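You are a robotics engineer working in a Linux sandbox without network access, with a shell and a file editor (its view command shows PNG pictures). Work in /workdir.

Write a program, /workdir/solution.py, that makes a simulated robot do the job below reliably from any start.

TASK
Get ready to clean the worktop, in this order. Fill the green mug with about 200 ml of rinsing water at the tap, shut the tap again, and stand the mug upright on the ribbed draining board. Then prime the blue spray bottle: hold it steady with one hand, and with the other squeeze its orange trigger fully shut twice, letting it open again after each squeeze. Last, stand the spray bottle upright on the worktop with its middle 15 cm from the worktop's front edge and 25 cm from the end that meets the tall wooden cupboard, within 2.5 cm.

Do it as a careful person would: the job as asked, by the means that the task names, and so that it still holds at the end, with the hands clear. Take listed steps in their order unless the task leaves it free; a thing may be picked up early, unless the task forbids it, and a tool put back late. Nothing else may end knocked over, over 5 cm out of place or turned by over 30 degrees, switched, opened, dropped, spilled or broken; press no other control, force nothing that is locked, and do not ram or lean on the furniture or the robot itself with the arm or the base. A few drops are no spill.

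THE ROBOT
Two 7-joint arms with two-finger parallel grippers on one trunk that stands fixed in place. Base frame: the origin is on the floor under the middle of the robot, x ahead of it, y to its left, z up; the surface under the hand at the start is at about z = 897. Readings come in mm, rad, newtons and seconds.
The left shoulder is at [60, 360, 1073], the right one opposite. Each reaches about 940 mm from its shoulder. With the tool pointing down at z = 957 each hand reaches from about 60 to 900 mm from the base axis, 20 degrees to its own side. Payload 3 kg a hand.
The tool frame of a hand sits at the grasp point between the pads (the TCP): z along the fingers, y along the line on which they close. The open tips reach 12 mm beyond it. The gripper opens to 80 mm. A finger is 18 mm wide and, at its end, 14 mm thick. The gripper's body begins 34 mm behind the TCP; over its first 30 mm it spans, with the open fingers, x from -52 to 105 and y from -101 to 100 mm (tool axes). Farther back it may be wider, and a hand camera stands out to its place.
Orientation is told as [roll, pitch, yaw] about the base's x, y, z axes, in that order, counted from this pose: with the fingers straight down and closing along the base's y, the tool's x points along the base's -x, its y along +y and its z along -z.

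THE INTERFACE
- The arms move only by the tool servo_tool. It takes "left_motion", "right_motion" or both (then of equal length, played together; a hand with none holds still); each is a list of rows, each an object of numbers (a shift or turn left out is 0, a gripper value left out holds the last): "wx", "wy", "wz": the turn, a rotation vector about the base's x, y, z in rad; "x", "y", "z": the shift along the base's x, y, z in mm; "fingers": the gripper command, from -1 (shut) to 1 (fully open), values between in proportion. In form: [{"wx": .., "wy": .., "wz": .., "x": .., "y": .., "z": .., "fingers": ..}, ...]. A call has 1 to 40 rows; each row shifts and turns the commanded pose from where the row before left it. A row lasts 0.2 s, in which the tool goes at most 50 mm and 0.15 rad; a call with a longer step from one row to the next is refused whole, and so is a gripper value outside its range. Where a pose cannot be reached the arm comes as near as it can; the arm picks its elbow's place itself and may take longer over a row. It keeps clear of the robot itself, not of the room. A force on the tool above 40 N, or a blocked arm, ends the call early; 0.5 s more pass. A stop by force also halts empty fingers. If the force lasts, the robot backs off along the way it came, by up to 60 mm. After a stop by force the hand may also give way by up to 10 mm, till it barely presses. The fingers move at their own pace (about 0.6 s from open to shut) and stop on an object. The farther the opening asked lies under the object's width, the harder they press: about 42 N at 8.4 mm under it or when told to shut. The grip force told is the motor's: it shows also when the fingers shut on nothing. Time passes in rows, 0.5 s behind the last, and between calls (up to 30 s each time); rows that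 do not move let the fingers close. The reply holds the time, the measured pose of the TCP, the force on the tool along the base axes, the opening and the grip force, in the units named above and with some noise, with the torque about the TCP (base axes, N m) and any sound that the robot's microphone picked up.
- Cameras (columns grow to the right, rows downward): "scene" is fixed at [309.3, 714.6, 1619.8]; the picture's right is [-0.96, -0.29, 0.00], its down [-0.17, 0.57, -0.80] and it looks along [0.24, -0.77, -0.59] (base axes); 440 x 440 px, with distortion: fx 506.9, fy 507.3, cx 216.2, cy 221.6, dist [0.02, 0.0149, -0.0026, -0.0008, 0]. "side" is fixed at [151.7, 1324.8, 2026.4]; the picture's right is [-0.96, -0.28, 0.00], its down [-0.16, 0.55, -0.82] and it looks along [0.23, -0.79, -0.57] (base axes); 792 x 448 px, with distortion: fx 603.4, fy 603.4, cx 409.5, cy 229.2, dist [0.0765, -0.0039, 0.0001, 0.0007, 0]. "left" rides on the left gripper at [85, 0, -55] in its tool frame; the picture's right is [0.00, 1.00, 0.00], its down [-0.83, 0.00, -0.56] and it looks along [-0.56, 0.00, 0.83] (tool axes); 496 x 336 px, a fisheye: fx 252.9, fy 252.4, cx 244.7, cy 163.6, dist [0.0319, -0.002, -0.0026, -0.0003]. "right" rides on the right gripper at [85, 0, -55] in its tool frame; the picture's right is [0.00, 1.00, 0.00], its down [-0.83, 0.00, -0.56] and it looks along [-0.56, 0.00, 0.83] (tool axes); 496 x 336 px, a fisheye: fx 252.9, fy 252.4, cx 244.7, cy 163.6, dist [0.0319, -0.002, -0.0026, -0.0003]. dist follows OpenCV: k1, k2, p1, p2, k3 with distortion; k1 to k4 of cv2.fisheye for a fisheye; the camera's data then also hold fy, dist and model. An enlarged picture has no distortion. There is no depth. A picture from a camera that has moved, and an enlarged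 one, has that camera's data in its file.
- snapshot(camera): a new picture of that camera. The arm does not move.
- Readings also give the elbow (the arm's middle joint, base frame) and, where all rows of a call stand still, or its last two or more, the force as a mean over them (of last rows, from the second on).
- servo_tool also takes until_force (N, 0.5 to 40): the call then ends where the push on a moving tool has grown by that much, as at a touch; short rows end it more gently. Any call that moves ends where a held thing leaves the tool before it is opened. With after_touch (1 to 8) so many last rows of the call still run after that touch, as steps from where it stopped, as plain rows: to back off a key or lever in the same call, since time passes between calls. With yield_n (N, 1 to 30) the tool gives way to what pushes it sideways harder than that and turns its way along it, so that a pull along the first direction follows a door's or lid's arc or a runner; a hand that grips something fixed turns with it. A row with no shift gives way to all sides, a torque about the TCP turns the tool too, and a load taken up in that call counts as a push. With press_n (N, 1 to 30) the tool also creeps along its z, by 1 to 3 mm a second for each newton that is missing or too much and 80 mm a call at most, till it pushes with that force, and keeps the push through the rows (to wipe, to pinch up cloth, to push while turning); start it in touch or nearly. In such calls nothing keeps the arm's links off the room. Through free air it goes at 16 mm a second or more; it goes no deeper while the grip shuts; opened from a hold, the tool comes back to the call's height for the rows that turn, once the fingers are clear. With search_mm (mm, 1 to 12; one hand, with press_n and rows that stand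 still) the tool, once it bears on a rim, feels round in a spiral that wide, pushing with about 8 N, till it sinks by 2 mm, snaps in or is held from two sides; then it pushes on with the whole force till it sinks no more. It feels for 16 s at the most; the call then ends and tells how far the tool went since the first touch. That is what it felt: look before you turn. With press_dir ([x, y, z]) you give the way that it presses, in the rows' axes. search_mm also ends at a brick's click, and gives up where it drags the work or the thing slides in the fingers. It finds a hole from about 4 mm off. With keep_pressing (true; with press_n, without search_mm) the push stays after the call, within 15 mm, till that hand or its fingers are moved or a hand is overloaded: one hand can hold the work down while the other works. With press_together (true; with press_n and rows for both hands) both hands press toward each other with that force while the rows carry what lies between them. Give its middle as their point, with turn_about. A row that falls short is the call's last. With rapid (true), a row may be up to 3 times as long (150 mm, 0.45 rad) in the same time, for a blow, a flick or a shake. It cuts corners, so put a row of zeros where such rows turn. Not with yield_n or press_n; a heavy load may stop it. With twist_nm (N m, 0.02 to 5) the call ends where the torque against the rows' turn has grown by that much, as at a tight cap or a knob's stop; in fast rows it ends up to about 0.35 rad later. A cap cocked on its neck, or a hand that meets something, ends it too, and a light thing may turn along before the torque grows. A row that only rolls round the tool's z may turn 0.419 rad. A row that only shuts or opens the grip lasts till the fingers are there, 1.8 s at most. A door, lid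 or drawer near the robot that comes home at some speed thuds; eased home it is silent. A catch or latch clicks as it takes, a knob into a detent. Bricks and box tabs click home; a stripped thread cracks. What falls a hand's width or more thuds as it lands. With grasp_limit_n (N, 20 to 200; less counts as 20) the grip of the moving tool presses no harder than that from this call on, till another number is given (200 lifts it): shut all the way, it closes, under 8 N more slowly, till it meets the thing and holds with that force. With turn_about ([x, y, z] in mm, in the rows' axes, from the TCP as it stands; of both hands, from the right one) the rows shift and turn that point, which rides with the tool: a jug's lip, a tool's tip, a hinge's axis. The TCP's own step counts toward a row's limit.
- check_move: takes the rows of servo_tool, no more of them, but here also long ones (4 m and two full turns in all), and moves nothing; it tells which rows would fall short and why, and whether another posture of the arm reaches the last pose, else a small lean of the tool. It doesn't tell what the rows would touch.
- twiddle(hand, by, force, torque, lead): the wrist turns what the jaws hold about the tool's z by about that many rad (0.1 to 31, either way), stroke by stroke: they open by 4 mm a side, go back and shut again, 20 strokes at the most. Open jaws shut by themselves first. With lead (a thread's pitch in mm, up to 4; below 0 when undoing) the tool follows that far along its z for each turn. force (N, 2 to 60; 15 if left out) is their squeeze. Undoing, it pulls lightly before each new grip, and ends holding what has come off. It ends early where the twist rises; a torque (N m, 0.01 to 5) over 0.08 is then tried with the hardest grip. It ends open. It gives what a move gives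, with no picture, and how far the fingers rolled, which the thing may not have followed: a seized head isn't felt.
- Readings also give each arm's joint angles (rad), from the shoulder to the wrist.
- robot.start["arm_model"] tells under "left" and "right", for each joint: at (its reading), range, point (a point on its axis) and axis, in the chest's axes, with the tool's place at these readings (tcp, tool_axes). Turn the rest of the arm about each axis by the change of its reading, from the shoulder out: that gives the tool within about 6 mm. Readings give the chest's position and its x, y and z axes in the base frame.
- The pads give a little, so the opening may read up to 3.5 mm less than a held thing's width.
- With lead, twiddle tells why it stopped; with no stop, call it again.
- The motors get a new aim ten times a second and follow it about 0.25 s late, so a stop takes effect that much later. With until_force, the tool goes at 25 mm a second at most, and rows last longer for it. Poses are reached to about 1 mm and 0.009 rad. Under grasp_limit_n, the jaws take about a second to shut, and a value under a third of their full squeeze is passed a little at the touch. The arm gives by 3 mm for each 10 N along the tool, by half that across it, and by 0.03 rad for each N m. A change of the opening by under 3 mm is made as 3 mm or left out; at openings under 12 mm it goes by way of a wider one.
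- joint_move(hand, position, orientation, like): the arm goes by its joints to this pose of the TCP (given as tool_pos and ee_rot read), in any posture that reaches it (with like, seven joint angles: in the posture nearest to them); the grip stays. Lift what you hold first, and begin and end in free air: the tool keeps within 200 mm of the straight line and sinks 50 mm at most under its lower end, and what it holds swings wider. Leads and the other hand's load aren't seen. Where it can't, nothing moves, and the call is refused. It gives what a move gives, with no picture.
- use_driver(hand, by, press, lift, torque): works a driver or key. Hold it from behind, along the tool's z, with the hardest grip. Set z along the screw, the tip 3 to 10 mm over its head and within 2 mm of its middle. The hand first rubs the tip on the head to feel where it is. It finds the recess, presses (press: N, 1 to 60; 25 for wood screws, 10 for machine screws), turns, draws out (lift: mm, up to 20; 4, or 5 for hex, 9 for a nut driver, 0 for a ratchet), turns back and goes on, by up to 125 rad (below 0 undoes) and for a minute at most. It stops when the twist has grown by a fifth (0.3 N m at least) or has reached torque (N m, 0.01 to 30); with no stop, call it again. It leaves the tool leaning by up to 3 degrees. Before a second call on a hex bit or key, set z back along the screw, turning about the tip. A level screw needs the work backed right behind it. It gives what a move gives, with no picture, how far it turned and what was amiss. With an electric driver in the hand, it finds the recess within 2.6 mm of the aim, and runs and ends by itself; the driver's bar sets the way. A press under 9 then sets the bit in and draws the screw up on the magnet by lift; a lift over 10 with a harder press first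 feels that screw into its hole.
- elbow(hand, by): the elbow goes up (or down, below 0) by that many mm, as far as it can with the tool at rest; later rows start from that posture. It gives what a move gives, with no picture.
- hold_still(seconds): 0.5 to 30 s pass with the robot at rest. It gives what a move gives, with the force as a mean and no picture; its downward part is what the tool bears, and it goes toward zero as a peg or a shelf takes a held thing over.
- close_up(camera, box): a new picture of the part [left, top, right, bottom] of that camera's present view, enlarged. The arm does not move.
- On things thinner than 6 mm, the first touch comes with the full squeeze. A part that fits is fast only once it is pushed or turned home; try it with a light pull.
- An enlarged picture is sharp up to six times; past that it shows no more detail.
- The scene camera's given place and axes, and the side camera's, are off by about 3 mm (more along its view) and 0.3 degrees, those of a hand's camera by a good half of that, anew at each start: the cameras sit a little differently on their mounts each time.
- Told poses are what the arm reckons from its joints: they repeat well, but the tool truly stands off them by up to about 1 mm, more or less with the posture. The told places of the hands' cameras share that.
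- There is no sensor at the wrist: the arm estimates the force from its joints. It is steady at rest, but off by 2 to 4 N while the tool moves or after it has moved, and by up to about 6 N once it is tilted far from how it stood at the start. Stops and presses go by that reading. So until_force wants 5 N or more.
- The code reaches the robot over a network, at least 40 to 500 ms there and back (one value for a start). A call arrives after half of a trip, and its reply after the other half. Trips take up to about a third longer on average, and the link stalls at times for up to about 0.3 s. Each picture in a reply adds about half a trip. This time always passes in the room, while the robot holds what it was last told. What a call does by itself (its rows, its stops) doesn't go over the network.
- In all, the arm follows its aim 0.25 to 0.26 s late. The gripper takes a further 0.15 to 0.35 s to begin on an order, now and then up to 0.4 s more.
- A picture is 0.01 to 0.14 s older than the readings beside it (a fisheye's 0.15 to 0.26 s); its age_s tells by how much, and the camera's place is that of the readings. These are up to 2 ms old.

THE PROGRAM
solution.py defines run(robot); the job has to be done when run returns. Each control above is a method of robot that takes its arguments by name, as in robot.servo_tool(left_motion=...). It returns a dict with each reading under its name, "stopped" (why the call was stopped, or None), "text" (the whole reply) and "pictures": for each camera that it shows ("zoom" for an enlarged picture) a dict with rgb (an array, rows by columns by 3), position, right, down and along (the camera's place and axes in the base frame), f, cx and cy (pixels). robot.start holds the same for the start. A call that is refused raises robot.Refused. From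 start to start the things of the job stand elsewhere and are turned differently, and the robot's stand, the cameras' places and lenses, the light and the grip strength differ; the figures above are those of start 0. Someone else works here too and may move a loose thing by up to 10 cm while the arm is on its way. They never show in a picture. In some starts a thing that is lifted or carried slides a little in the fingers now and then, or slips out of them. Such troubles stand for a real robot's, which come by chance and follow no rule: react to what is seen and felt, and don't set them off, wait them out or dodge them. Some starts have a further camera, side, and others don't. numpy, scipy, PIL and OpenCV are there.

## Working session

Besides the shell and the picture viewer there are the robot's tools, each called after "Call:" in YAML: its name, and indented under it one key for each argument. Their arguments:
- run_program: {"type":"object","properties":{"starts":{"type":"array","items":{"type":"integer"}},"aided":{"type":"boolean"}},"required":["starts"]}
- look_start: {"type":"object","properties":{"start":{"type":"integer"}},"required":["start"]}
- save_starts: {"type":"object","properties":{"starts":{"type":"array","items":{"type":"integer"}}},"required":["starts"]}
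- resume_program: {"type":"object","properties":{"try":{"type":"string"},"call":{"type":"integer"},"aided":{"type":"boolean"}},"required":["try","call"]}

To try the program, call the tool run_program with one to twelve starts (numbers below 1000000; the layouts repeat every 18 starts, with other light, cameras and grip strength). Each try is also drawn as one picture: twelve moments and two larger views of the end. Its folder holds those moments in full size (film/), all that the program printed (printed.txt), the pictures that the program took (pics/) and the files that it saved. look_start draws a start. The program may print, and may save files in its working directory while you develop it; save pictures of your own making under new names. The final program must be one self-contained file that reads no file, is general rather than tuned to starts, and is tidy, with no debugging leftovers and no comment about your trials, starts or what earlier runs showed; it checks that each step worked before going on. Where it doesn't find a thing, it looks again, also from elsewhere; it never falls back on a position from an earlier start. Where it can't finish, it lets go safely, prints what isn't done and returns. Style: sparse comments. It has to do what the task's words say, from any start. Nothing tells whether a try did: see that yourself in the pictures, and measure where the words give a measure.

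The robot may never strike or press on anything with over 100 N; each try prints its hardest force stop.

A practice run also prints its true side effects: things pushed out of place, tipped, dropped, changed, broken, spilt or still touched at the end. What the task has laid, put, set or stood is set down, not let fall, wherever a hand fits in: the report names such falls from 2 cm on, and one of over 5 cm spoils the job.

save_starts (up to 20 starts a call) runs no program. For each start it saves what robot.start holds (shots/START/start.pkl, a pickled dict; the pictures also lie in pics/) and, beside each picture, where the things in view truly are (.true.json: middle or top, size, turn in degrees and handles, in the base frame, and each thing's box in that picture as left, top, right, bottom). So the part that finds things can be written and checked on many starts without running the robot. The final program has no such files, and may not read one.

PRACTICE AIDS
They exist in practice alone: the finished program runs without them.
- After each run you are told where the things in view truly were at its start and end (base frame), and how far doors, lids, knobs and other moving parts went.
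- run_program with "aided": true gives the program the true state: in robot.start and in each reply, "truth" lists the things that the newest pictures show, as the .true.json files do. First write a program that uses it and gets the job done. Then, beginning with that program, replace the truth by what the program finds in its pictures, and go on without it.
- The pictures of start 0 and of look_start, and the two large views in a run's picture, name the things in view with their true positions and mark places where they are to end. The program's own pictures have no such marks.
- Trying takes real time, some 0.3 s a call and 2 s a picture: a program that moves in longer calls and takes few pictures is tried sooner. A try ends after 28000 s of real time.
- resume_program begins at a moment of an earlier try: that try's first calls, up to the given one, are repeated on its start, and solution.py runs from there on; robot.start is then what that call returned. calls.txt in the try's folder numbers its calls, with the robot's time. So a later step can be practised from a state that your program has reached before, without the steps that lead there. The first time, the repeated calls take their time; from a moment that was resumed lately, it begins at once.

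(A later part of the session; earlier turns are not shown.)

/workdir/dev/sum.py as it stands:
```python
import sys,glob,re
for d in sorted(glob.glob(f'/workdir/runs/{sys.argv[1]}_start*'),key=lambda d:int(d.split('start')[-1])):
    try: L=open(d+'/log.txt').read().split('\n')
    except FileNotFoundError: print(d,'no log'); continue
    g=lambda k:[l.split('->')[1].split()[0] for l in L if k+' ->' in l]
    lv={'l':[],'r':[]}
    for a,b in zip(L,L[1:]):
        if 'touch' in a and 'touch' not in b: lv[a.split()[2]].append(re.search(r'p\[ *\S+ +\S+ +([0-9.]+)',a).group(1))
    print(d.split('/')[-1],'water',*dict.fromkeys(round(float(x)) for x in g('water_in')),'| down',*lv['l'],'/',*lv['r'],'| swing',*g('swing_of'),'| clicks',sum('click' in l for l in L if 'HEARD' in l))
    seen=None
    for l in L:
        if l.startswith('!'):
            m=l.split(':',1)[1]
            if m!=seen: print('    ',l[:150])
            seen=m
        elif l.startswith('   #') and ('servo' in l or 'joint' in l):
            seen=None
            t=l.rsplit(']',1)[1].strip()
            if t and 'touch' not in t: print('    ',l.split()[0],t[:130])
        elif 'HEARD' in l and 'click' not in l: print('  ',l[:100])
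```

Call:
run_program:
  starts: [7,14,8,17,9,10,15,16]
  aided: true

```text
start 7: the program ran to its end; ended at 404 s after 177 calls; force stops 0; side effects: none; picture: runs/010_start7/film.png
truly, at the start (base frame, mm): mug middle [414.0, -239.0, 947.0], turned 75.0 degrees; draining board top [760.0, 225.0, 892.0], turned -90.0 degrees; spray bottle middle [491.0, 161.0, 1035.0], turned 90.0 degrees; spray bottle trigger middle [491.0, 125.0, 1125.0], turned to -0.0 degrees (shut 0.0, open 20.0); worktop middle [675.0, 699.0, 881.0], turned -90.0 degrees; cooker hood high fan button middle [604.0, 437.0, 1562.0], slid to -0.0 (shut 0.0, open 2.0); cooker hood low fan button middle [604.0, 472.0, 1562.0], slid to -0.0 (shut 0.0, open 2.0); saucepan lid middle [813.0, 533.0, 1019.0], turned 125.0 degrees; cooker hood light button middle [604.0, 522.0, 1562.0], slid to -0.0 (shut 0.0, open 2.0); front ring knob middle [613.0, 541.0, 913.0], turned to 0.0 degrees (shut 0.0, open 270.0); tap lever middle [897.0, 11.0, 1041.0], turned to -0.0 degrees (shut 0.0, open 28.0); saucepan middle [765.0, 601.0, 953.0], turned 125.0 degrees; tap spout middle [881.0, -22.0, 971.0], turned to 45.0 degrees (shut 0.0, open 62.0)
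truly, at the end (base frame, mm): mug middle [759.0, 197.0, 940.0], turned -17.0 degrees; draining board top [760.0, 225.0, 892.0], turned -90.0 degrees; spray bottle middle [401.0, -201.0, 1035.0], turned 83.0 degrees; spray bottle trigger middle [397.0, -238.0, 1125.0], turned to -0.0 degrees (shut 0.0, open 20.0); worktop middle [675.0, 699.0, 881.0], turned -90.0 degrees; cooker hood high fan button middle [604.0, 437.0, 1562.0], slid to -0.0 (shut 0.0, open 2.0); cooker hood low fan button middle [604.0, 472.0, 1562.0], slid to -0.0 (shut 0.0, open 2.0); cooker hood light button middle [604.0, 522.0, 1562.0], slid to -0.0 (shut 0.0, open 2.0)
truly, parts that move: spray bottle trigger turns from 0 (shut) to 20 (open) degrees: -0 at the start, -0 to 20 on the way, -0 at the end; cooker hood high fan button slides from 0 (shut) to 2 (open) mm: -0 at the start, -0 to -0 on the way, -0 at the end; cooker hood low fan button slides from 0 (shut) to 2 (open) mm: -0 at the start, -0 to -0 on the way, -0 at the end; cooker hood light button slides from 0 (shut) to 2 (open) mm: -0 at the start, -0 to -0 on the way, -0 at the end; front ring knob turns from 0 (shut) to 270 (open) degrees: 0 at the start, 0 to 0 on the way, 0 at the end; tap lever turns from 0 (shut) to 28 (open) degrees: -0 at the start, -0 to -0 on the way, 0 at the end; tap spout turns from 0 (shut) to 62 (open) degrees: 45 at the start, 45 to 45 on the way, 45 at the end; back ring knob turns from 0 (shut) to 270 (open) degrees: 0 at the start, 0 to 0 on the way, 0 at the end
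Trouble with the spray bottle: the left hand did not arrive (stopped in row 15 (left hand): the held thing left the tool; the commanded pose is now the measured one).
The mug stands on the draining board with 192 ml of water.
The spray bottle is primed.
The spray bottle stands in its place.

start 14: the program ran to its end; ended at 294 s after 144 calls; force stops 0; side effects: none; picture: runs/010_start14/film.png
truly, at the start (base frame, mm): mug middle [411.0, -135.0, 947.0], turned -17.0 degrees; draining board top [810.0, 225.0, 892.0], turned -90.0 degrees; spray bottle middle [500.0, 182.0, 1035.0], turned 90.0 degrees; spray bottle trigger middle [500.0, 146.0, 1125.0], turned to -0.0 degrees (shut 0.0, open 20.0); worktop middle [725.0, 699.0, 881.0], turned -90.0 degrees; saucepan lid middle [863.0, 533.0, 1019.0], turned 125.0 degrees; front ring knob middle [663.0, 541.0, 913.0], turned to 0.0 degrees (shut 0.0, open 270.0)
truly, at the end (base frame, mm): mug middle [746.0, 159.0, 939.0], turned -129.0 degrees; draining board top [810.0, 225.0, 892.0], turned -90.0 degrees; spray bottle middle [450.0, -204.0, 1035.0], turned 85.0 degrees; spray bottle trigger middle [446.0, -240.0, 1125.0], turned to -0.0 degrees (shut 0.0, open 20.0); worktop middle [725.0, 699.0, 881.0], turned -90.0 degrees
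truly, parts that move: spray bottle trigger turns from 0 (shut) to 20 (open) degrees: -0 at the start, -0 to 20 on the way, -0 at the end; front ring knob turns from 0 (shut) to 270 (open) degrees: 0 at the start, 0 to 0 on the way, 0 at the end; tap spout turns from 0 (shut) to 62 (open) degrees: 45 at the start, 45 to 45 on the way, 45 at the end; tap lever turns from 0 (shut) to 28 (open) degrees: -0 at the start, -0 to -0 on the way, 0 at the end; tap temperature dome turns from -45 (shut) to 45 (open) degrees: 0 at the start, -1.4 to 0 on the way, -1 at the end; washing-up liquid pump slides from 0 (shut) to 7 (open) mm: -0 at the start, -0 to -0 on the way, -0 at the end; dishwasher program dial turns from 0 (shut) to 240 (open) degrees: 0 at the start, 0 to 0 on the way, 0 at the end; back ring knob turns from 0 (shut) to 270 (open) degrees: 0 at the start, 0 to 0 on the way, 0 at the end
The mug stands on the draining board with 197 ml of water.
The spray bottle is primed.
The spray bottle stands in its place.

start 8: the program ran to its end; ended at 309 s after 139 calls; force stops 0; side effects: none; picture: runs/010_start8/film.png
truly, at the start (base frame, mm): mug middle [466.0, -178.0, 947.0], turned 73.0 degrees; draining board top [760.0, 225.0, 892.0], turned -90.0 degrees; spray bottle middle [485.0, 103.0, 1035.0], turned 90.0 degrees; worktop middle [675.0, 698.0, 881.0], turned -90.0 degrees; tap lever middle [897.0, 11.0, 1041.0], turned to -0.0 degrees (shut 0.0, open 28.0); tap spout middle [881.0, -23.0, 971.0], turned to 45.0 degrees (shut 0.0, open 62.0); tap temperature dome middle [929.0, 14.0, 1018.0], turned to 0.0 degrees (shut -45.0, open 45.0)
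truly, at the end (base frame, mm): mug middle [759.0, 207.0, 940.0], turned 2.0 degrees; draining board top [760.0, 225.0, 892.0], turned -90.0 degrees; spray bottle middle [400.0, -202.0, 1035.0], turned 83.0 degrees; spray bottle trigger middle [396.0, -238.0, 1125.0], turned to -0.0 degrees (shut 0.0, open 20.0); worktop middle [675.0, 698.0, 881.0], turned -90.0 degrees; cooker hood high fan button middle [604.0, 436.0, 1562.0], slid to -0.0 (shut 0.0, open 2.0); cooker hood low fan button middle [604.0, 471.0, 1562.0], slid to -0.0 (shut 0.0, open 2.0); cooker hood light button middle [604.0, 521.0, 1562.0], slid to -0.0 (shut 0.0, open 2.0)
truly, parts that move: tap lever turns from 0 (shut) to 28 (open) degrees: -0 at the start, -0 to -0 on the way, 0 at the end; tap spout turns from 0 (shut) to 62 (open) degrees: 45 at the start, 45 to 45 on the way, 45 at the end; tap temperature dome turns from -45 (shut) to 45 (open) degrees: 0 at the start, -2.1 to 0 on the way, -1.9 at the end; cooker hood high fan button slides from 0 (shut) to 2 (open) mm: -0 at the start, -0 to -0 on the way, -0 at the end; cooker hood low fan button slides from 0 (shut) to 2 (open) mm: -0 at the start, -0 to -0 on the way, -0 at the end; cooker hood light button slides from 0 (shut) to 2 (open) mm: -0 at the start, -0 to -0 on the way, -0 at the end; spray bottle trigger turns from 0 (shut) to 20 (open) degrees: -0 at the start, -0 to 20 on the way, -0 at the end; front ring knob turns from 0 (shut) to 270 (open) degrees: 0 at the start, 0 to 0 on the way, 0 at the end
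The mug stands on the draining board with 198 ml of water.
The spray bottle is primed.
The spray bottle stands in its place.

start 17: the program ran to its end; ended at 274 s after 139 calls; force stops 0; side effects: none; picture: runs/010_start17/film.png
truly, at the start (base frame, mm): mug middle [477.0, -123.0, 947.0], turned -157.0 degrees; draining board top [810.0, 175.0, 892.0], turned -90.0 degrees; spray bottle middle [487.0, 62.0, 1035.0], turned 90.0 degrees; spray bottle trigger middle [487.0, 26.0, 1125.0], turned to -0.0 degrees (shut 0.0, open 20.0); worktop middle [725.0, 648.0, 881.0], turned -90.0 degrees; cooker hood high fan button middle [654.0, 386.0, 1562.0], slid to -0.0 (shut 0.0, open 2.0); front ring knob middle [663.0, 491.0, 913.0], turned to 0.0 degrees (shut 0.0, open 270.0); cooker hood low fan button middle [654.0, 421.0, 1562.0], slid to -0.0 (shut 0.0, open 2.0); saucepan lid middle [863.0, 483.0, 1019.0], turned 125.0 degrees; cooker hood light button middle [654.0, 471.0, 1562.0], slid to -0.0 (shut 0.0, open 2.0); saucepan middle [815.0, 551.0, 953.0], turned 125.0 degrees
truly, at the end (base frame, mm): mug middle [754.0, 141.0, 940.0], turned -165.0 degrees; draining board top [810.0, 175.0, 892.0], turned -90.0 degrees; spray bottle middle [451.0, -249.0, 1035.0], turned 84.0 degrees; spray bottle trigger middle [448.0, -285.0, 1125.0], turned to -0.0 degrees (shut 0.0, open 20.0); worktop middle [725.0, 648.0, 881.0], turned -90.0 degrees; cooker hood high fan button middle [654.0, 386.0, 1562.0], slid to -0.0 (shut 0.0, open 2.0); cooker hood low fan button middle [654.0, 421.0, 1562.0], slid to -0.0 (shut 0.0, open 2.0); cooker hood light button middle [654.0, 471.0, 1562.0], slid to -0.0 (shut 0.0, open 2.0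)
truly, parts that move: spray bottle trigger turns from 0 (shut) to 20 (open) degrees: -0 at the start, -0 to 20 on the way, -0 at the end; cooker hood high fan button slides from 0 (shut) to 2 (open) mm: -0 at the start, -0 to -0 on the way, -0 at the end; front ring knob turns from 0 (shut) to 270 (open) degrees: 0 at the start, 0 to 0 on the way, 0 at the end; cooker hood low fan button slides from 0 (shut) to 2 (open) mm: -0 at the start, -0 to -0 on the way, -0 at the end; cooker hood light button slides from 0 (shut) to 2 (open) mm: -0 at the start, -0 to -0 on the way, -0 at the end; dishwasher program dial turns from 0 (shut) to 240 (open) degrees: 0 at the start, 0 to 0 on the way, 0 at the end; back ring knob turns from 0 (shut) to 270 (open) degrees: 0 at the start, 0 to 0 on the way, 0 at the end; tap lever turns from 0 (shut) to 28 (open) degrees: -0 at the start, -0 to 0.1 on the way, 0 at the end
The mug stands on the draining board with 196 ml of water.
The spray bottle is primed.
The spray bottle stands in its place.

start 9: the program ran to its end; ended at 313 s after 170 calls; force stops 0; side effects: none; picture: runs/010_start9/film.png
truly, at the start (base frame, mm): mug middle [396.0, -146.0, 947.0], turned 15.0 degrees; draining board top [760.0, 225.0, 892.0], turned -90.0 degrees; spray bottle middle [430.0, 227.0, 1035.0], turned 90.0 degrees; spray bottle trigger middle [430.0, 191.0, 1125.0], turned to -0.0 degrees (shut 0.0, open 20.0); worktop middle [675.0, 699.0, 881.0], turned -90.0 degrees; cooker hood high fan button middle [604.0, 437.0, 1562.0], slid to -0.0 (shut 0.0, open 2.0); cooker hood low fan button middle [604.0, 472.0, 1562.0], slid to -0.0 (shut 0.0, open 2.0); cooker hood light button middle [604.0, 522.0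, 1562.0], slid to -0.0 (shut 0.0, open 2.0)
truly, at the end (base frame, mm): mug middle [728.0, 197.0, 940.0], turned -139.0 degrees; draining board top [760.0, 225.0, 892.0], turned -90.0 degrees; spray bottle middle [399.0, -200.0, 1035.0], turned 85.0 degrees; spray bottle trigger middle [396.0, -237.0, 1125.0], turned to -0.0 degrees (shut 0.0, open 20.0); worktop middle [675.0, 699.0, 881.0], turned -90.0 degrees; cooker hood high fan button middle [604.0, 437.0, 1562.0], slid to -0.0 (shut 0.0, open 2.0); cooker hood low fan button middle [604.0, 472.0, 1562.0], slid to -0.0 (shut 0.0, open 2.0); cooker hood light button middle [604.0, 522.0, 1562.0], slid to -0.0 (shut 0.0, open 2.0)
truly, parts that move: spray bottle trigger turns from 0 (shut) to 20 (open) degrees: -0 at the start, -0 to 20 on the way, -0 at the end; cooker hood high fan button slides from 0 (shut) to 2 (open) mm: -0 at the start, -0 to -0 on the way, -0 at the end; cooker hood low fan button slides from 0 (shut) to 2 (open) mm: -0 at the start, -0 to -0 on the way, -0 at the end; cooker hood light button slides from 0 (shut) to 2 (open) mm: -0 at the start, -0 to -0 on the way, -0 at the end; front ring knob turns from 0 (shut) to 270 (open) degrees: 0 at the start, 0 to 0 on the way, 0 at the end; dishwasher program dial turns from 0 (shut) to 240 (open) degrees: 0 at the start, 0 to 0 on the way, 0 at the end; back ring knob turns from 0 (shut) to 270 (open) degrees: 0 at the start, 0 to 0 on the way, 0 at the end; tap lever turns from 0 (shut) to 28 (open) degrees: -0 at the start, -0 to -0 on the way, 0 at the end
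Trouble with the mug: it does not stand where it stood.
The mug stands on the draining board with 191 ml of water.
The spray bottle is primed.
The spray bottle stands in its place.

start 10: the program ran to its end; ended at 293 s after 160 calls; force stops 1, the hardest at 40 N; side effects: none; picture: runs/010_start10/film.png
truly, at the start (base frame, mm): mug middle [330.0, -152.0, 947.0], turned -104.0 degrees; draining board top [760.0, 175.0, 892.0], turned -90.0 degrees; spray bottle middle [447.0, 82.0, 1035.0], turned 90.0 degrees; spray bottle trigger middle [447.0, 46.0, 1125.0], turned to -0.0 degrees (shut 0.0, open 20.0); worktop middle [675.0, 649.0, 881.0], turned -90.0 degrees; saucepan lid middle [813.0, 483.0, 1019.0], turned 125.0 degrees; cooker hood high fan button middle [604.0, 387.0, 1562.0], slid to -0.0 (shut 0.0, open 2.0); tap lever middle [897.0, -39.0, 1041.0], turned to -0.0 degrees (shut 0.0, open 28.0); front ring knob middle [613.0, 491.0, 913.0], turned to 0.0 degrees (shut 0.0, open 270.0); cooker hood low fan button middle [604.0, 422.0, 1562.0], slid to -0.0 (shut 0.0, open 2.0); saucepan middle [765.0, 551.0, 953.0], turned 125.0 degrees; tap temperature dome middle [929.0, -36.0, 1018.0], turned to 0.0 degrees (shut -45.0, open 45.0); cooker hood light button middle [604.0, 472.0, 1562.0], slid to -0.0 (shut 0.0, open 2.0); tap spout middle [881.0, -72.0, 971.0], turned to 45.0 degrees (shut 0.0, open 62.0)
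truly, at the end (base frame, mm): mug middle [741.0, 169.0, 939.0], turned -166.0 degrees; draining board top [760.0, 175.0, 892.0], turned -90.0 degrees; spray bottle middle [400.0, -252.0, 1035.0], turned 84.0 degrees; spray bottle trigger middle [396.0, -289.0, 1125.0], turned to -0.0 degrees (shut 0.0, open 20.0); worktop middle [675.0, 649.0, 881.0], turned -90.0 degrees; cooker hood high fan button middle [604.0, 387.0, 1562.0], slid to -0.0 (shut 0.0, open 2.0); cooker hood low fan button middle [604.0, 422.0, 1562.0], slid to -0.0 (shut 0.0, open 2.0); cooker hood light button middle [604.0, 472.0, 1562.0], slid to -0.0 (shut 0.0, open 2.0)
truly, parts that move: spray bottle trigger turns from 0 (shut) to 20 (open) degrees: -0 at the start, -0 to 20 on the way, -0 at the end; cooker hood high fan button slides from 0 (shut) to 2 (open) mm: -0 at the start, -0 to -0 on the way, -0 at the end; tap lever turns from 0 (shut) to 28 (open) degrees: -0 at the start, -0 to -0 on the way, 0 at the end; front ring knob turns from 0 (shut) to 270 (open) degrees: 0 at the start, 0 to 0 on the way, 0 at the end; cooker hood low fan button slides from 0 (shut) to 2 (open) mm: -0 at the start, -0 to -0 on the way, -0 at the end; tap temperature dome turns from -45 (shut) to 45 (open) degrees: 0 at the start, -1.2 to 0 on the way, -1.1 at the end; cooker hood light button slides from 0 (shut) to 2 (open) mm: -0 at the start, -0 to -0 on the way, -0 at the end; tap spout turns from 0 (shut) to 62 (open) degrees: 45 at the start, 45 to 45 on the way, 45 at the end
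The mug stands on the draining board with 224 ml of water.
Trouble with the spray bottle: the left hand did not arrive (stopped in row 3 (left hand): the force on the tool passed its limit at 40 N (the readings are from after the stop); the commanded pose is now the measured one).
The spray bottle is primed.
The spray bottle stands in its place.

start 15: the program ran to its end; ended at 330 s after 171 calls; force stops 0; side effects: none; picture: runs/010_start15/film.png
truly, at the start (base frame, mm): mug middle [389.0, -50.0, 947.0], turned -29.0 degrees; draining board top [760.0, 225.0, 892.0], turned -90.0 degrees; spray bottle middle [437.0, 270.0, 1035.0], turned 90.0 degrees; spray bottle trigger middle [437.0, 234.0, 1125.0], turned to -0.0 degrees (shut 0.0, open 20.0); worktop middle [675.0, 699.0, 881.0], turned -90.0 degrees; cooker hood high fan button middle [604.0, 437.0, 1562.0], slid to -0.0 (shut 0.0, open 2.0); cooker hood low fan button middle [604.0, 472.0, 1562.0], slid to -0.0 (shut 0.0, open 2.0); cooker hood light button middle [604.0, 522.0, 1562.0], slid to -0.0 (shut 0.0, open 2.0); saucepan lid middle [813.0, 533.0, 1019.0], turned 125.0 degrees; front ring knob middle [613.0, 541.0, 913.0], turned to 0.0 degrees (shut 0.0, open 270.0); tap lever middle [897.0, 11.0, 1041.0], turned to -0.0 degrees (shut 0.0, open 28.0); tap spout middle [881.0, -22.0, 971.0], turned to 45.0 degrees (shut 0.0, open 62.0); saucepan middle [765.0, 601.0, 953.0], turned 125.0 degrees
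truly, at the end (base frame, mm): mug middle [730.0, 192.0, 940.0], turned -134.0 degrees; draining board top [760.0, 225.0, 892.0], turned -90.0 degrees; spray bottle middle [400.0, -203.0, 1035.0], turned 85.0 degrees; spray bottle trigger middle [396.0, -239.0, 1125.0], turned to -0.0 degrees (shut 0.0, open 20.0); worktop middle [675.0, 699.0, 881.0], turned -90.0 degrees; cooker hood high fan button middle [604.0, 437.0, 1562.0], slid to -0.0 (shut 0.0, open 2.0); cooker hood low fan button middle [604.0, 472.0, 1562.0], slid to -0.0 (shut 0.0, open 2.0); cooker hood light button middle [604.0, 522.0, 1562.0], slid to -0.0 (shut 0.0, open 2.0)
truly, parts that move: spray bottle trigger turns from 0 (shut) to 20 (open) degrees: -0 at the start, -0 to 20 on the way, -0 at the end; cooker hood high fan button slides from 0 (shut) to 2 (open) mm: -0 at the start, -0 to -0 on the way, -0 at the end; cooker hood low fan button slides from 0 (shut) to 2 (open) mm: -0 at the start, -0 to -0 on the way, -0 at the end; cooker hood light button slides from 0 (shut) to 2 (open) mm: -0 at the start, -0 to -0 on the way, -0 at the end; front ring knob turns from 0 (shut) to 270 (open) degrees: 0 at the start, 0 to 0 on the way, 0 at the end; tap lever turns from 0 (shut) to 28 (open) degrees: -0 at the start, -0 to -0 on the way, 0 at the end; tap spout turns from 0 (shut) to 62 (open) degrees: 45 at the start, 45 to 45 on the way, 45 at the end; back ring knob turns from 0 (shut) to 270 (open) degrees: 0 at the start, 0 to 0 on the way, 0 at the end
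Trouble with the mug: it does not stand where it stood.
The mug stands on the draining board with 193 ml of water.
The spray bottle is primed.
The spray bottle stands in its place.

start 16: the program ran to its end; ended at 263 s after 140 calls; force stops 0; side effects: none; picture: runs/010_start16/film.png
truly, at the start (base frame, mm): mug middle [434.0, -168.0, 947.0], turned -111.0 degrees; draining board top [760.0, 225.0, 892.0], turned -90.0 degrees; spray bottle middle [452.0, 142.0, 1035.0], turned 90.0 degrees; spray bottle trigger middle [452.0, 106.0, 1125.0], turned to -0.0 degrees (shut 0.0, open 20.0); worktop middle [675.0, 699.0, 881.0], turned -90.0 degrees; tap lever middle [897.0, 11.0, 1041.0], turned to -0.0 degrees (shut 0.0, open 28.0); cooker hood high fan button middle [604.0, 437.0, 1562.0], slid to -0.0 (shut 0.0, open 2.0); tap temperature dome middle [929.0, 14.0, 1018.0], turned to 0.0 degrees (shut -45.0, open 45.0); saucepan lid middle [813.0, 533.0, 1019.0], turned 125.0 degrees; tap spout middle [881.0, -22.0, 971.0], turned to 45.0 degrees (shut 0.0, open 62.0); cooker hood low fan button middle [604.0, 472.0, 1562.0], slid to -0.0 (shut 0.0, open 2.0); front ring knob middle [613.0, 541.0, 913.0], turned to 0.0 degrees (shut 0.0, open 270.0)
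truly, at the end (base frame, mm): mug middle [730.0, 192.0, 940.0], turned -127.0 degrees; draining board top [760.0, 225.0, 892.0], turned -90.0 degrees; spray bottle middle [398.0, -201.0, 1035.0], turned 85.0 degrees; spray bottle trigger middle [395.0, -237.0, 1125.0], turned to -0.0 degrees (shut 0.0, open 20.0); worktop middle [675.0, 699.0, 881.0], turned -90.0 degrees; cooker hood high fan button middle [604.0, 437.0, 1562.0], slid to -0.0 (shut 0.0, open 2.0); cooker hood low fan button middle [604.0, 472.0, 1562.0], slid to -0.0 (shut 0.0, open 2.0); cooker hood light button middle [604.0, 522.0, 1562.0], slid to -0.0 (shut 0.0, open 2.0)
truly, parts that move: spray bottle trigger turns from 0 (shut) to 20 (open) degrees: -0 at the start, -0 to 20 on the way, -0 at the end; tap lever turns from 0 (shut) to 28 (open) degrees: -0 at the start, -0 to -0 on the way, 0 at the end; cooker hood high fan button slides from 0 (shut) to 2 (open) mm: -0 at the start, -0 to -0 on the way, -0 at the end; tap temperature dome turns from -45 (shut) to 45 (open) degrees: 0 at the start, -1.7 to 0 on the way, -1.7 at the end; tap spout turns from 0 (shut) to 62 (open) degrees: 45 at the start, 45 to 45 on the way, 45 at the end; cooker hood low fan button slides from 0 (shut) to 2 (open) mm: -0 at the start, -0 to -0 on the way, -0 at the end; front ring knob turns from 0 (shut) to 270 (open) degrees: 0 at the start, 0 to 0 on the way, 0 at the end; cooker hood light button slides from 0 (shut) to 2 (open) mm: -0 at the start, -0 to -0 on the way, -0 at the end
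The mug stands on the draining board with 198 ml of water.
The spray bottle is primed.
The spray bottle stands in its place.
```

```bash
cd /workdir; python dev/sum.py 010 | cut -c1-170; echo; sed -n '/^run_tap/,/^check_tap/p' runs/010_start10/log.txt | sed 's/ q\[.*\]//' | grep -v "plan\|rest\|fit_mug\|find_mug" | cut -c1-110 | head -24; grep -B7 -A6 "passed its limit" runs/010_start10/log.txt | head -14 | cut -c1-175
```

```text
010_start7 water 0 120 191 190 247 192 | down 1001. 999.9 1016.3 / 837.4 973.2 | swing 36.4 2.6 | clicks 2
     #27 stopped in row 15 (left hand): the held thing left the tool
     ! carry_bottle: the left hand did not arrive (stopped in row 15 (left hand): the held thing left the tool; the commanded pose is now the measured one)
010_start8 water 0 114 196 197 252 198 | down 1000.3 1000.1 1000.2 / 841.3 975.5 | swing 37.3 4.5 | clicks 2
010_start9 water 0 306 123 191 | down 999.8 999.9 999.9 / 839.9 975.5 | swing 37.4 6.1 | clicks 2
     ! carry_mug: it does not stand where it stood
010_start10 water 0 224 120 189 190 251 | down 1001. 1016.8 1016.3 999.9 / 837.1 991.7 | swing 37.5 5.0 | clicks 2
     #108 stopped in row 3 (left hand): the force on the tool passed its limit at 40 N (the readings are from after the stop)
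     ! carry_bottle: the left hand did not arrive (stopped in row 3 (left hand): the force on the tool passed its limit at 40 N (the readings are from afte
010_start14 water 0 250 117 195 253 197 | down 1000.2 1000.2 1000.2 / 838.8 974.2 | swing 37.0 3.4 | clicks 2
     ! plan: the right arm has no clear way
010_start15 water 0 252 124 189 190 247 193 | down 1000.1 1000.4 1000.1 / 837.2 975.3 | swing 37.2 3.7 | clicks 2
     ! carry_mug: it does not stand where it stood
010_start16 water 0 251 122 195 196 256 198 | down 1003.2 1000.1 1005.2 / 837.1 972.1 | swing 37.4 4.8 | clicks 2
010_start17 water 0 244 126 194 251 196 | down 1000.6 1013.7 1000.6 / 836.7 976.9 | swing 37.9 7.8 | clicks 2

run_tap 3.9
   #60 t101 r servo n8 p[ 797.2  -45.  1081.7] e1.3 w49.8 g0.0 F[-0.1 -0.5  0.2] 
   #61 t104 r servo n13 p[ 839.7  -41.4 1047. ] e1.7 w49.8 g0.1 F[1.  1.  1.7] 
   #62 t106 r servo n1 p[ 839.6  -41.8 1047.1] e1.5 w19.1 g25.3 F[ 0.4 -0.4  1.6] 
   #63 t112 r servo n26 p[ 839.4  -42.2 1046.1] e4.5 w19.1 g25.0 F[5.9 0.1 8.5] 
   #64 t113 r servo n1 p[ 839.3  -42.2 1046.2] e4.6 w50.2 g0.1 F[2.3 0.9 2.3] 
   #65 t115 r servo n6 p[ 794.5  -44.9 1077.9] e1.9 w50.2 g0.0 F[1.2 1.1 0. ] 
  run_tap -> True
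   #66 t117 r servo n8 p[ 649.3 -199.4 1076.8] e2.1 w80.0 g0.1 F[0.4 2.1 2.1] 
   #68 close_up r TRUTH mug [ 753.5 -182.7  803. ] h-167 t0 bot [ 461.1  363.5 1035. ] h-92 t0 lev 0.0 dome -0
  water_in -> 119.8
run_tap 2.5
   #69 t120 r servo n8 p[ 796.1  -45.2 1081.2] e1.9 w50.0 g0.1 F[ 0.  -0.1  1.7] 
   #70 t124 r servo n13 p[ 839.6  -41.5 1047.7] e1.5 w50.0 g0.0 F[1.5 1.2 0.7] 
   #71 t125 r servo n1 p[ 839.5  -41.5 1047.3] e1.7 w19.1 g25.0 F[ 1.5 -1.4  1.1] 
   #72 t129 r servo n19 p[ 839.3  -41.8 1046.2] e4.6 w19.1 g25.1 F[6.1 0.1 5.8] 
   #73 t131 r servo n1 p[ 839.3  -41.8 1046.4] e4.8 w50.2 g0.1 F[1.2 0.9 2. ] 
   #74 t133 r servo n6 p[ 793.9  -45.  1077.9] e2.2 w50.2 g0.0 F[1.5 1.  0.8] 
  run_tap -> True
   #75 t135 r servo n8 p[ 650.2 -198.7 1077.2] e2.2 w80.0 g0.0 F[0.4 2.  1.3] 
   #77 close_up r TRUTH mug [ 753.5 -182.7  803. ] h-167 t0 bot [ 461.1  363.5 1035. ] h-92 t0 lev 0.0 dome -1
  water_in -> 189.1
check_tap
carry_bottle
  plan -> leg(0.0,None,[],n2) cpu0.0
   #103 t194 l servo n26 p[ 466.9   51.  1016.9] e2.3 w55.4 g25.0 F[-1.1  7.3  7.8] q[1.32, -0.02, -0.96, 2.43, 1.4, 1.12, -2.35] 
   #104 t195 l servo n4 p[ 467.    50.9 1016.8] e7.9 w55.4 g24.3 F[-3.4  7.  23.8] q[1.31, -0.02, -0.96, 2.43, 1.4, 1.13, -2.35] 
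   #105 t197 l servo n16 p[ 466.9   50.5 1016.9] e30.9 w55.4 g24.8 F[-0.8  3.7  0.3] q[1.31, -0.02, -0.95, 2.43, 1.4, 1.12, -2.34] stopped in row 4 (left hand): touch
   #106 t198 l servo n21 p[ 466.8   50.6 1016.8] e30.8 w55.4 g24.3 F[-0.1  2.1  0.9] q[1.31, -0.02, -0.95, 2.43, 1.4, 1.12, -2.35] stopped in row 4 (left hand): touch
   #107 t199 l servo n1 p[ 465.8   50.3 1017.1] e1.1 w80.0 g0.1 F[-0.8  1.4  0.9] q[1.31, -0.02, -0.95, 2.43, 1.4, 1.11, -2.33] 
   #108 t200 l servo n3 p[ 466.2   50.6 1006.3] e6.4 w80.0 g0.0 F[-1.6  3.2  2.1] q[1.3, 0.02, -0.95, 2.42, 1.42, 1.15, -2.36] stopped in row 3 (left hand): the force on the t
! carry_bottle: the left hand did not arrive (stopped in row 3 (left hand): the force on the tool passed its limit at 40 N (the readings are from after the stop); the commande
let_go
   #109 t201 l servo n1 p[ 466.3   50.6 1006.4] e0.1 w80.0 g0.1 F[-1.5  2.2  1.3] q[1.3, 0.02, -0.95, 2.42, 1.42, 1.15, -2.36] 
   #110 t204 l servo n11 p[ 488.7  173.3 1051.7] e0.6 w80.0 g0.0 F[-1.  -0.8  1.9] q[1.1, -0.16, -1.04, 2.41, 1.07, 1.26, -2.26] 
carry_bottle
take_bottle
```

```bash
cd /workdir; ls dev runs; wc -l dev/p*.py; cat dev/mk.sh; cat dev/p1.py
```

```text
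dev:
base.py
dry.sh
dryf.sh
e1.py
e2.py
e3.py
e4.py
e5.py
ed.py
et.py
et2.py
ev.py
ew.py
fake.py
gb.py
h.py
kin.py
ktruth.py
lib.py
mk.sh
mont.py
montage.py
p1.py
p2a.py
p2b.py
p3.py
p4.py
rect.py
sum.py
truths.py
truths2.py

runs:
002_start10
003_start0
004_start0
005_start0
006_start0
007_start0
007_start1
007_start2
007_start3
007_start4
007_start5
008_start0
009_start1
009_start14
009_start2
009_start3
009_start5
009_start6
009_start7
009_start8
010_start10
010_start14
010_start15
010_start16
010_start17
010_start7
010_start8
010_start9
  191 dev/p1.py
  142 dev/p2a.py
  146 dev/p2b.py
  250 dev/p3.py
  579 dev/p4.py
 1308 total
#!/bin/bash
cat /workdir/dev/p[0-9]*.py "$@" > /workdir/solution.py
"""Fill the mug at the tap and stand it on the drainer, prime the spray bottle and put it in its place.

Lengths are in mm. Fittings are given in the worktop's frame: u from its front edge, v from the cupboard.
"""
from collections import namedtuple
from contextlib import suppress
from functools import partial
from heapq import heapify, heappop, heappush
from itertools import count

import cv2
import numpy as np
from scipy.optimize import least_squares
from scipy.spatial.transform import Rotation

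UP = np.array([0.0, 0.0, 1.0])
TOOL_DOWN = np.diag([-1.0, 1.0, -1.0])

TOP, BASIN_FLOOR, DRAINER_TOP = 900.0, 756.0, 892.0
BASIN, BASIN_HALF = np.array([509.0, 259.0]), 183.5
DRAINER, DRAINER_HALF = np.array([510.0, 675.0]), np.array([130.0, 120.0])
TAP, LEVER_PIVOT_Z, LEVER_Z, LEVER_WIDTH = (679.0, 464.0), 1019.0, 1046.0, 19.0
SPOUT_REACH, SPOUT_Z = 222.0, 984.0
BOTTLE_GOAL = (150.0, 250.0)
FURNITURE = np.array([
    [[-30, -600, 0], [900, 0, 2400]],       # tall cupboard
    [[350, 815, 1500], [900, 1320, 1630]],  # cooker hood
    [[505, 0, 1465], [900, 2400, 2400]],    # wall cupboards
    [[770, 0, 0], [900, 2400, 1140]],       # things along the wall
    [[320, 900, 0], [900, 1500, 930]],      # hob
    [[420, 870, 0], [900, 1500, 1070]],     # saucepan
], float)

MUG_HEIGHT, MUG_RING, MUG_BORE, MUG_DEPTH = 95.0, 38.1, 35.5, 91.0
WATER_ML, ML_PER_MM = 200.0, np.pi * MUG_BORE ** 2 / 1000

PINCH_OPENING, HOLD_HEIGHT, LIFT, LEVER_LIFT = 36.0, 100.0, 15.0, 8.0
SPOUT_OUTLINE = ([100, 21, 974], [228, 19, 992])
LEVER_OUTLINE = ([35, 9.5, 1047], [93, 9.5, 1048.5])

Pose = namedtuple("Pose", "p R")
# A stretch of a plan: its path, the legs that may follow, the thing it may touch, and the balls that ride in the hand.
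Leg = namedtuple("Leg", "price path then target load choice", defaults=((), None, None, None))


class Failed(Exception):
    pass


# ---------------------------------------------------------------- geometry

def unit(v):
    return np.asarray(v, float) / np.linalg.norm(v)


def along(degrees):
    a = np.radians(degrees)
    return np.stack([np.cos(a), np.sin(a), np.zeros_like(a)], -1)


def wrap(degrees):
    return (degrees + 180) % 360 - 180


def turn(vector):
    return cv2.Rodrigues(np.asarray(vector, float))[0]


def turn_between(Ra, Rb):
    return cv2.Rodrigues(Rb @ Ra.T)[0].ravel()


def spin(degrees):
    return turn(UP * np.radians(degrees))


def heading_of(vector):
    return np.degrees(np.arctan2(vector[1], vector[0]))


def lean_of(R):
    return np.degrees(np.arccos(np.clip(R[2, 2], -1, 1)))


def tool(heading, tilt=0.0, roll=0.0):
    """Fingers tilted from straight down toward a heading, and rolled about themselves (degrees)."""
    return spin(heading) @ turn([0, -np.radians(tilt), 0]) @ TOOL_DOWN @ spin(roll)


def shifted(pose, by):
    return Pose(pose.p + by, pose.R)


def at_height(p, z):
    return np.array([p[0], p[1], z])


def between(a, b, share):
    return Pose(a.p + (b.p - a.p) * share, turn(turn_between(a.R, b.R) * share) @ a.R)


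def steps_between(a, b, shift, angle):
    return max(np.linalg.norm(b.p - a.p) / shift, np.linalg.norm(turn_between(a.R, b.R)) / angle)


def placed(points, pose):
    return np.asarray(points, float) @ pose.R.T + pose.p


def relative(points, pose):
    return (np.asarray(points, float) - pose.p) @ pose.R


def placed_balls(balls, pose):
    balls = np.asarray(balls, float)
    return np.column_stack([placed(balls[:, :3], pose), balls[:, 3]])


def ball_chain(a, b, radius, number):
    return np.column_stack([np.linspace(a, b, number), np.full(number, radius)])


UNTWISTED = np.array([0.4, -0.12, 0.0, 1.55, 0.0, 1.45, 0.4])
LEFT_REST = Pose(np.array([330.0, 380.0, 1290.0]), tool(-50, 15))
MUG_BALLS = np.array([[0, 0, 62, 43], [0, 0, 45, 41], [59, 0, 68, 21], [57, 0, 42, 21]], float)
BOTTLE_BALLS = np.vstack([
    ball_chain([23, 0, 32], [23, 0, 100], 31, 4), ball_chain([-23, 0, 32], [-23, 0, 100], 31, 4),
    [[0, 0, 130, 38], [0, 0, 160, 25], [0, 0, 188, 16], [0, 0, 216, 19], [-33, 0, 237, 14]],
    ball_chain([-22, 0, 253], [50, 0, 257], 18, 6), ball_chain([42, 0, 206], [40, 0, 235], 10, 3)])
MAST_BALLS = ball_chain([-40, 0, 760], [-40, 0, 1720], 70, 13)
HAND_BALLS = np.vstack(
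    [ball_chain([0, -84, z], [0, 84, z], 20, 8) for z in (-53, -75, -97)]
    + [ball_chain([0, 0, -135], [0, 0, -215], 47, 3),
       [[-42, 0, -54, 20], [-42, 0, -72, 20], [91, 0, -66, 24], [55, 0, -83, 16],
        [-12, 66, -130, 29], [-12, -66, -130, 29]]])


class Worktop:
    """The worktop's frame, the turn of the tap's two arms, and the free space above."""

    def __init__(self, x, y, yaw):
        self.frame = Pose(np.array([x, y, 0.0]), spin(yaw))
        self.yaw = yaw
        self.spout = self.lever = None

    def at(self, u, v, z=TOP):
        return placed([u, v, z], self.frame)

    def local(self, points):
        return relative(points, self.frame)

    def inside_basin(self, points):
        offset = self.local(points)[..., :2] - BASIN
        return BASIN_HALF - (offset ** 4).sum(-1) ** 0.25

    def inside_drainer(self, point):
        return (DRAINER_HALF - np.abs(self.local(point)[:2] - DRAINER)).min()

    def floor_under(self, point):
        if self.inside_basin(point) > 0:
            return BASIN_FLOOR
        return DRAINER_TOP if self.inside_drainer(point) > -15 else TOP

    def outlet(self):
        return self.at(*TAP, SPOUT_Z) - SPOUT_REACH * along(self.spout)

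    def under_outlet(self):
        """Where the mug catches the stream and leaves the hand room beside the spout."""
        return at_height(self.outlet() + 11 * along(self.spout - 132), BASIN_FLOOR)

    def tap_balls(self):
        balls = [ball_chain(self.at(*TAP, 910), self.at(*TAP, 1018), 28, 6)]
        if self.spout is not None:
            balls.append(ball_chain(self.at(*TAP, 962), self.outlet(), 20, 20))
        return np.vstack(balls)

    def distance(self, points):
        q = self.local(points)
        outside = np.maximum(FURNITURE[:, 0] - q[:, None], q[:, None] - FURNITURE[:, 1])
        furniture = np.linalg.norm(np.maximum(outside, 0), axis=-1).min(1)
        depth = TOP - q[:, 2]
        basin = np.minimum(self.inside_basin(points) - 0.12 * np.maximum(depth, 0), q[:, 2] - BASIN_FLOOR)
        counter = np.hypot(np.maximum(-depth, 0), np.maximum(basin, -q[:, 0]).clip(0))
        return np.minimum(furniture, np.minimum(counter, np.maximum(q[:, 2] - BASIN_FLOOR, -q[:, 0])))


def gap_between(balls, others):
    if len(others) == 0:
        return np.inf
    apart = np.linalg.norm(balls[:, None, :3] - others[None, :, :3], axis=-1)
    return (apart - balls[:, None, 3] - others[None, :, 3]).min()
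```

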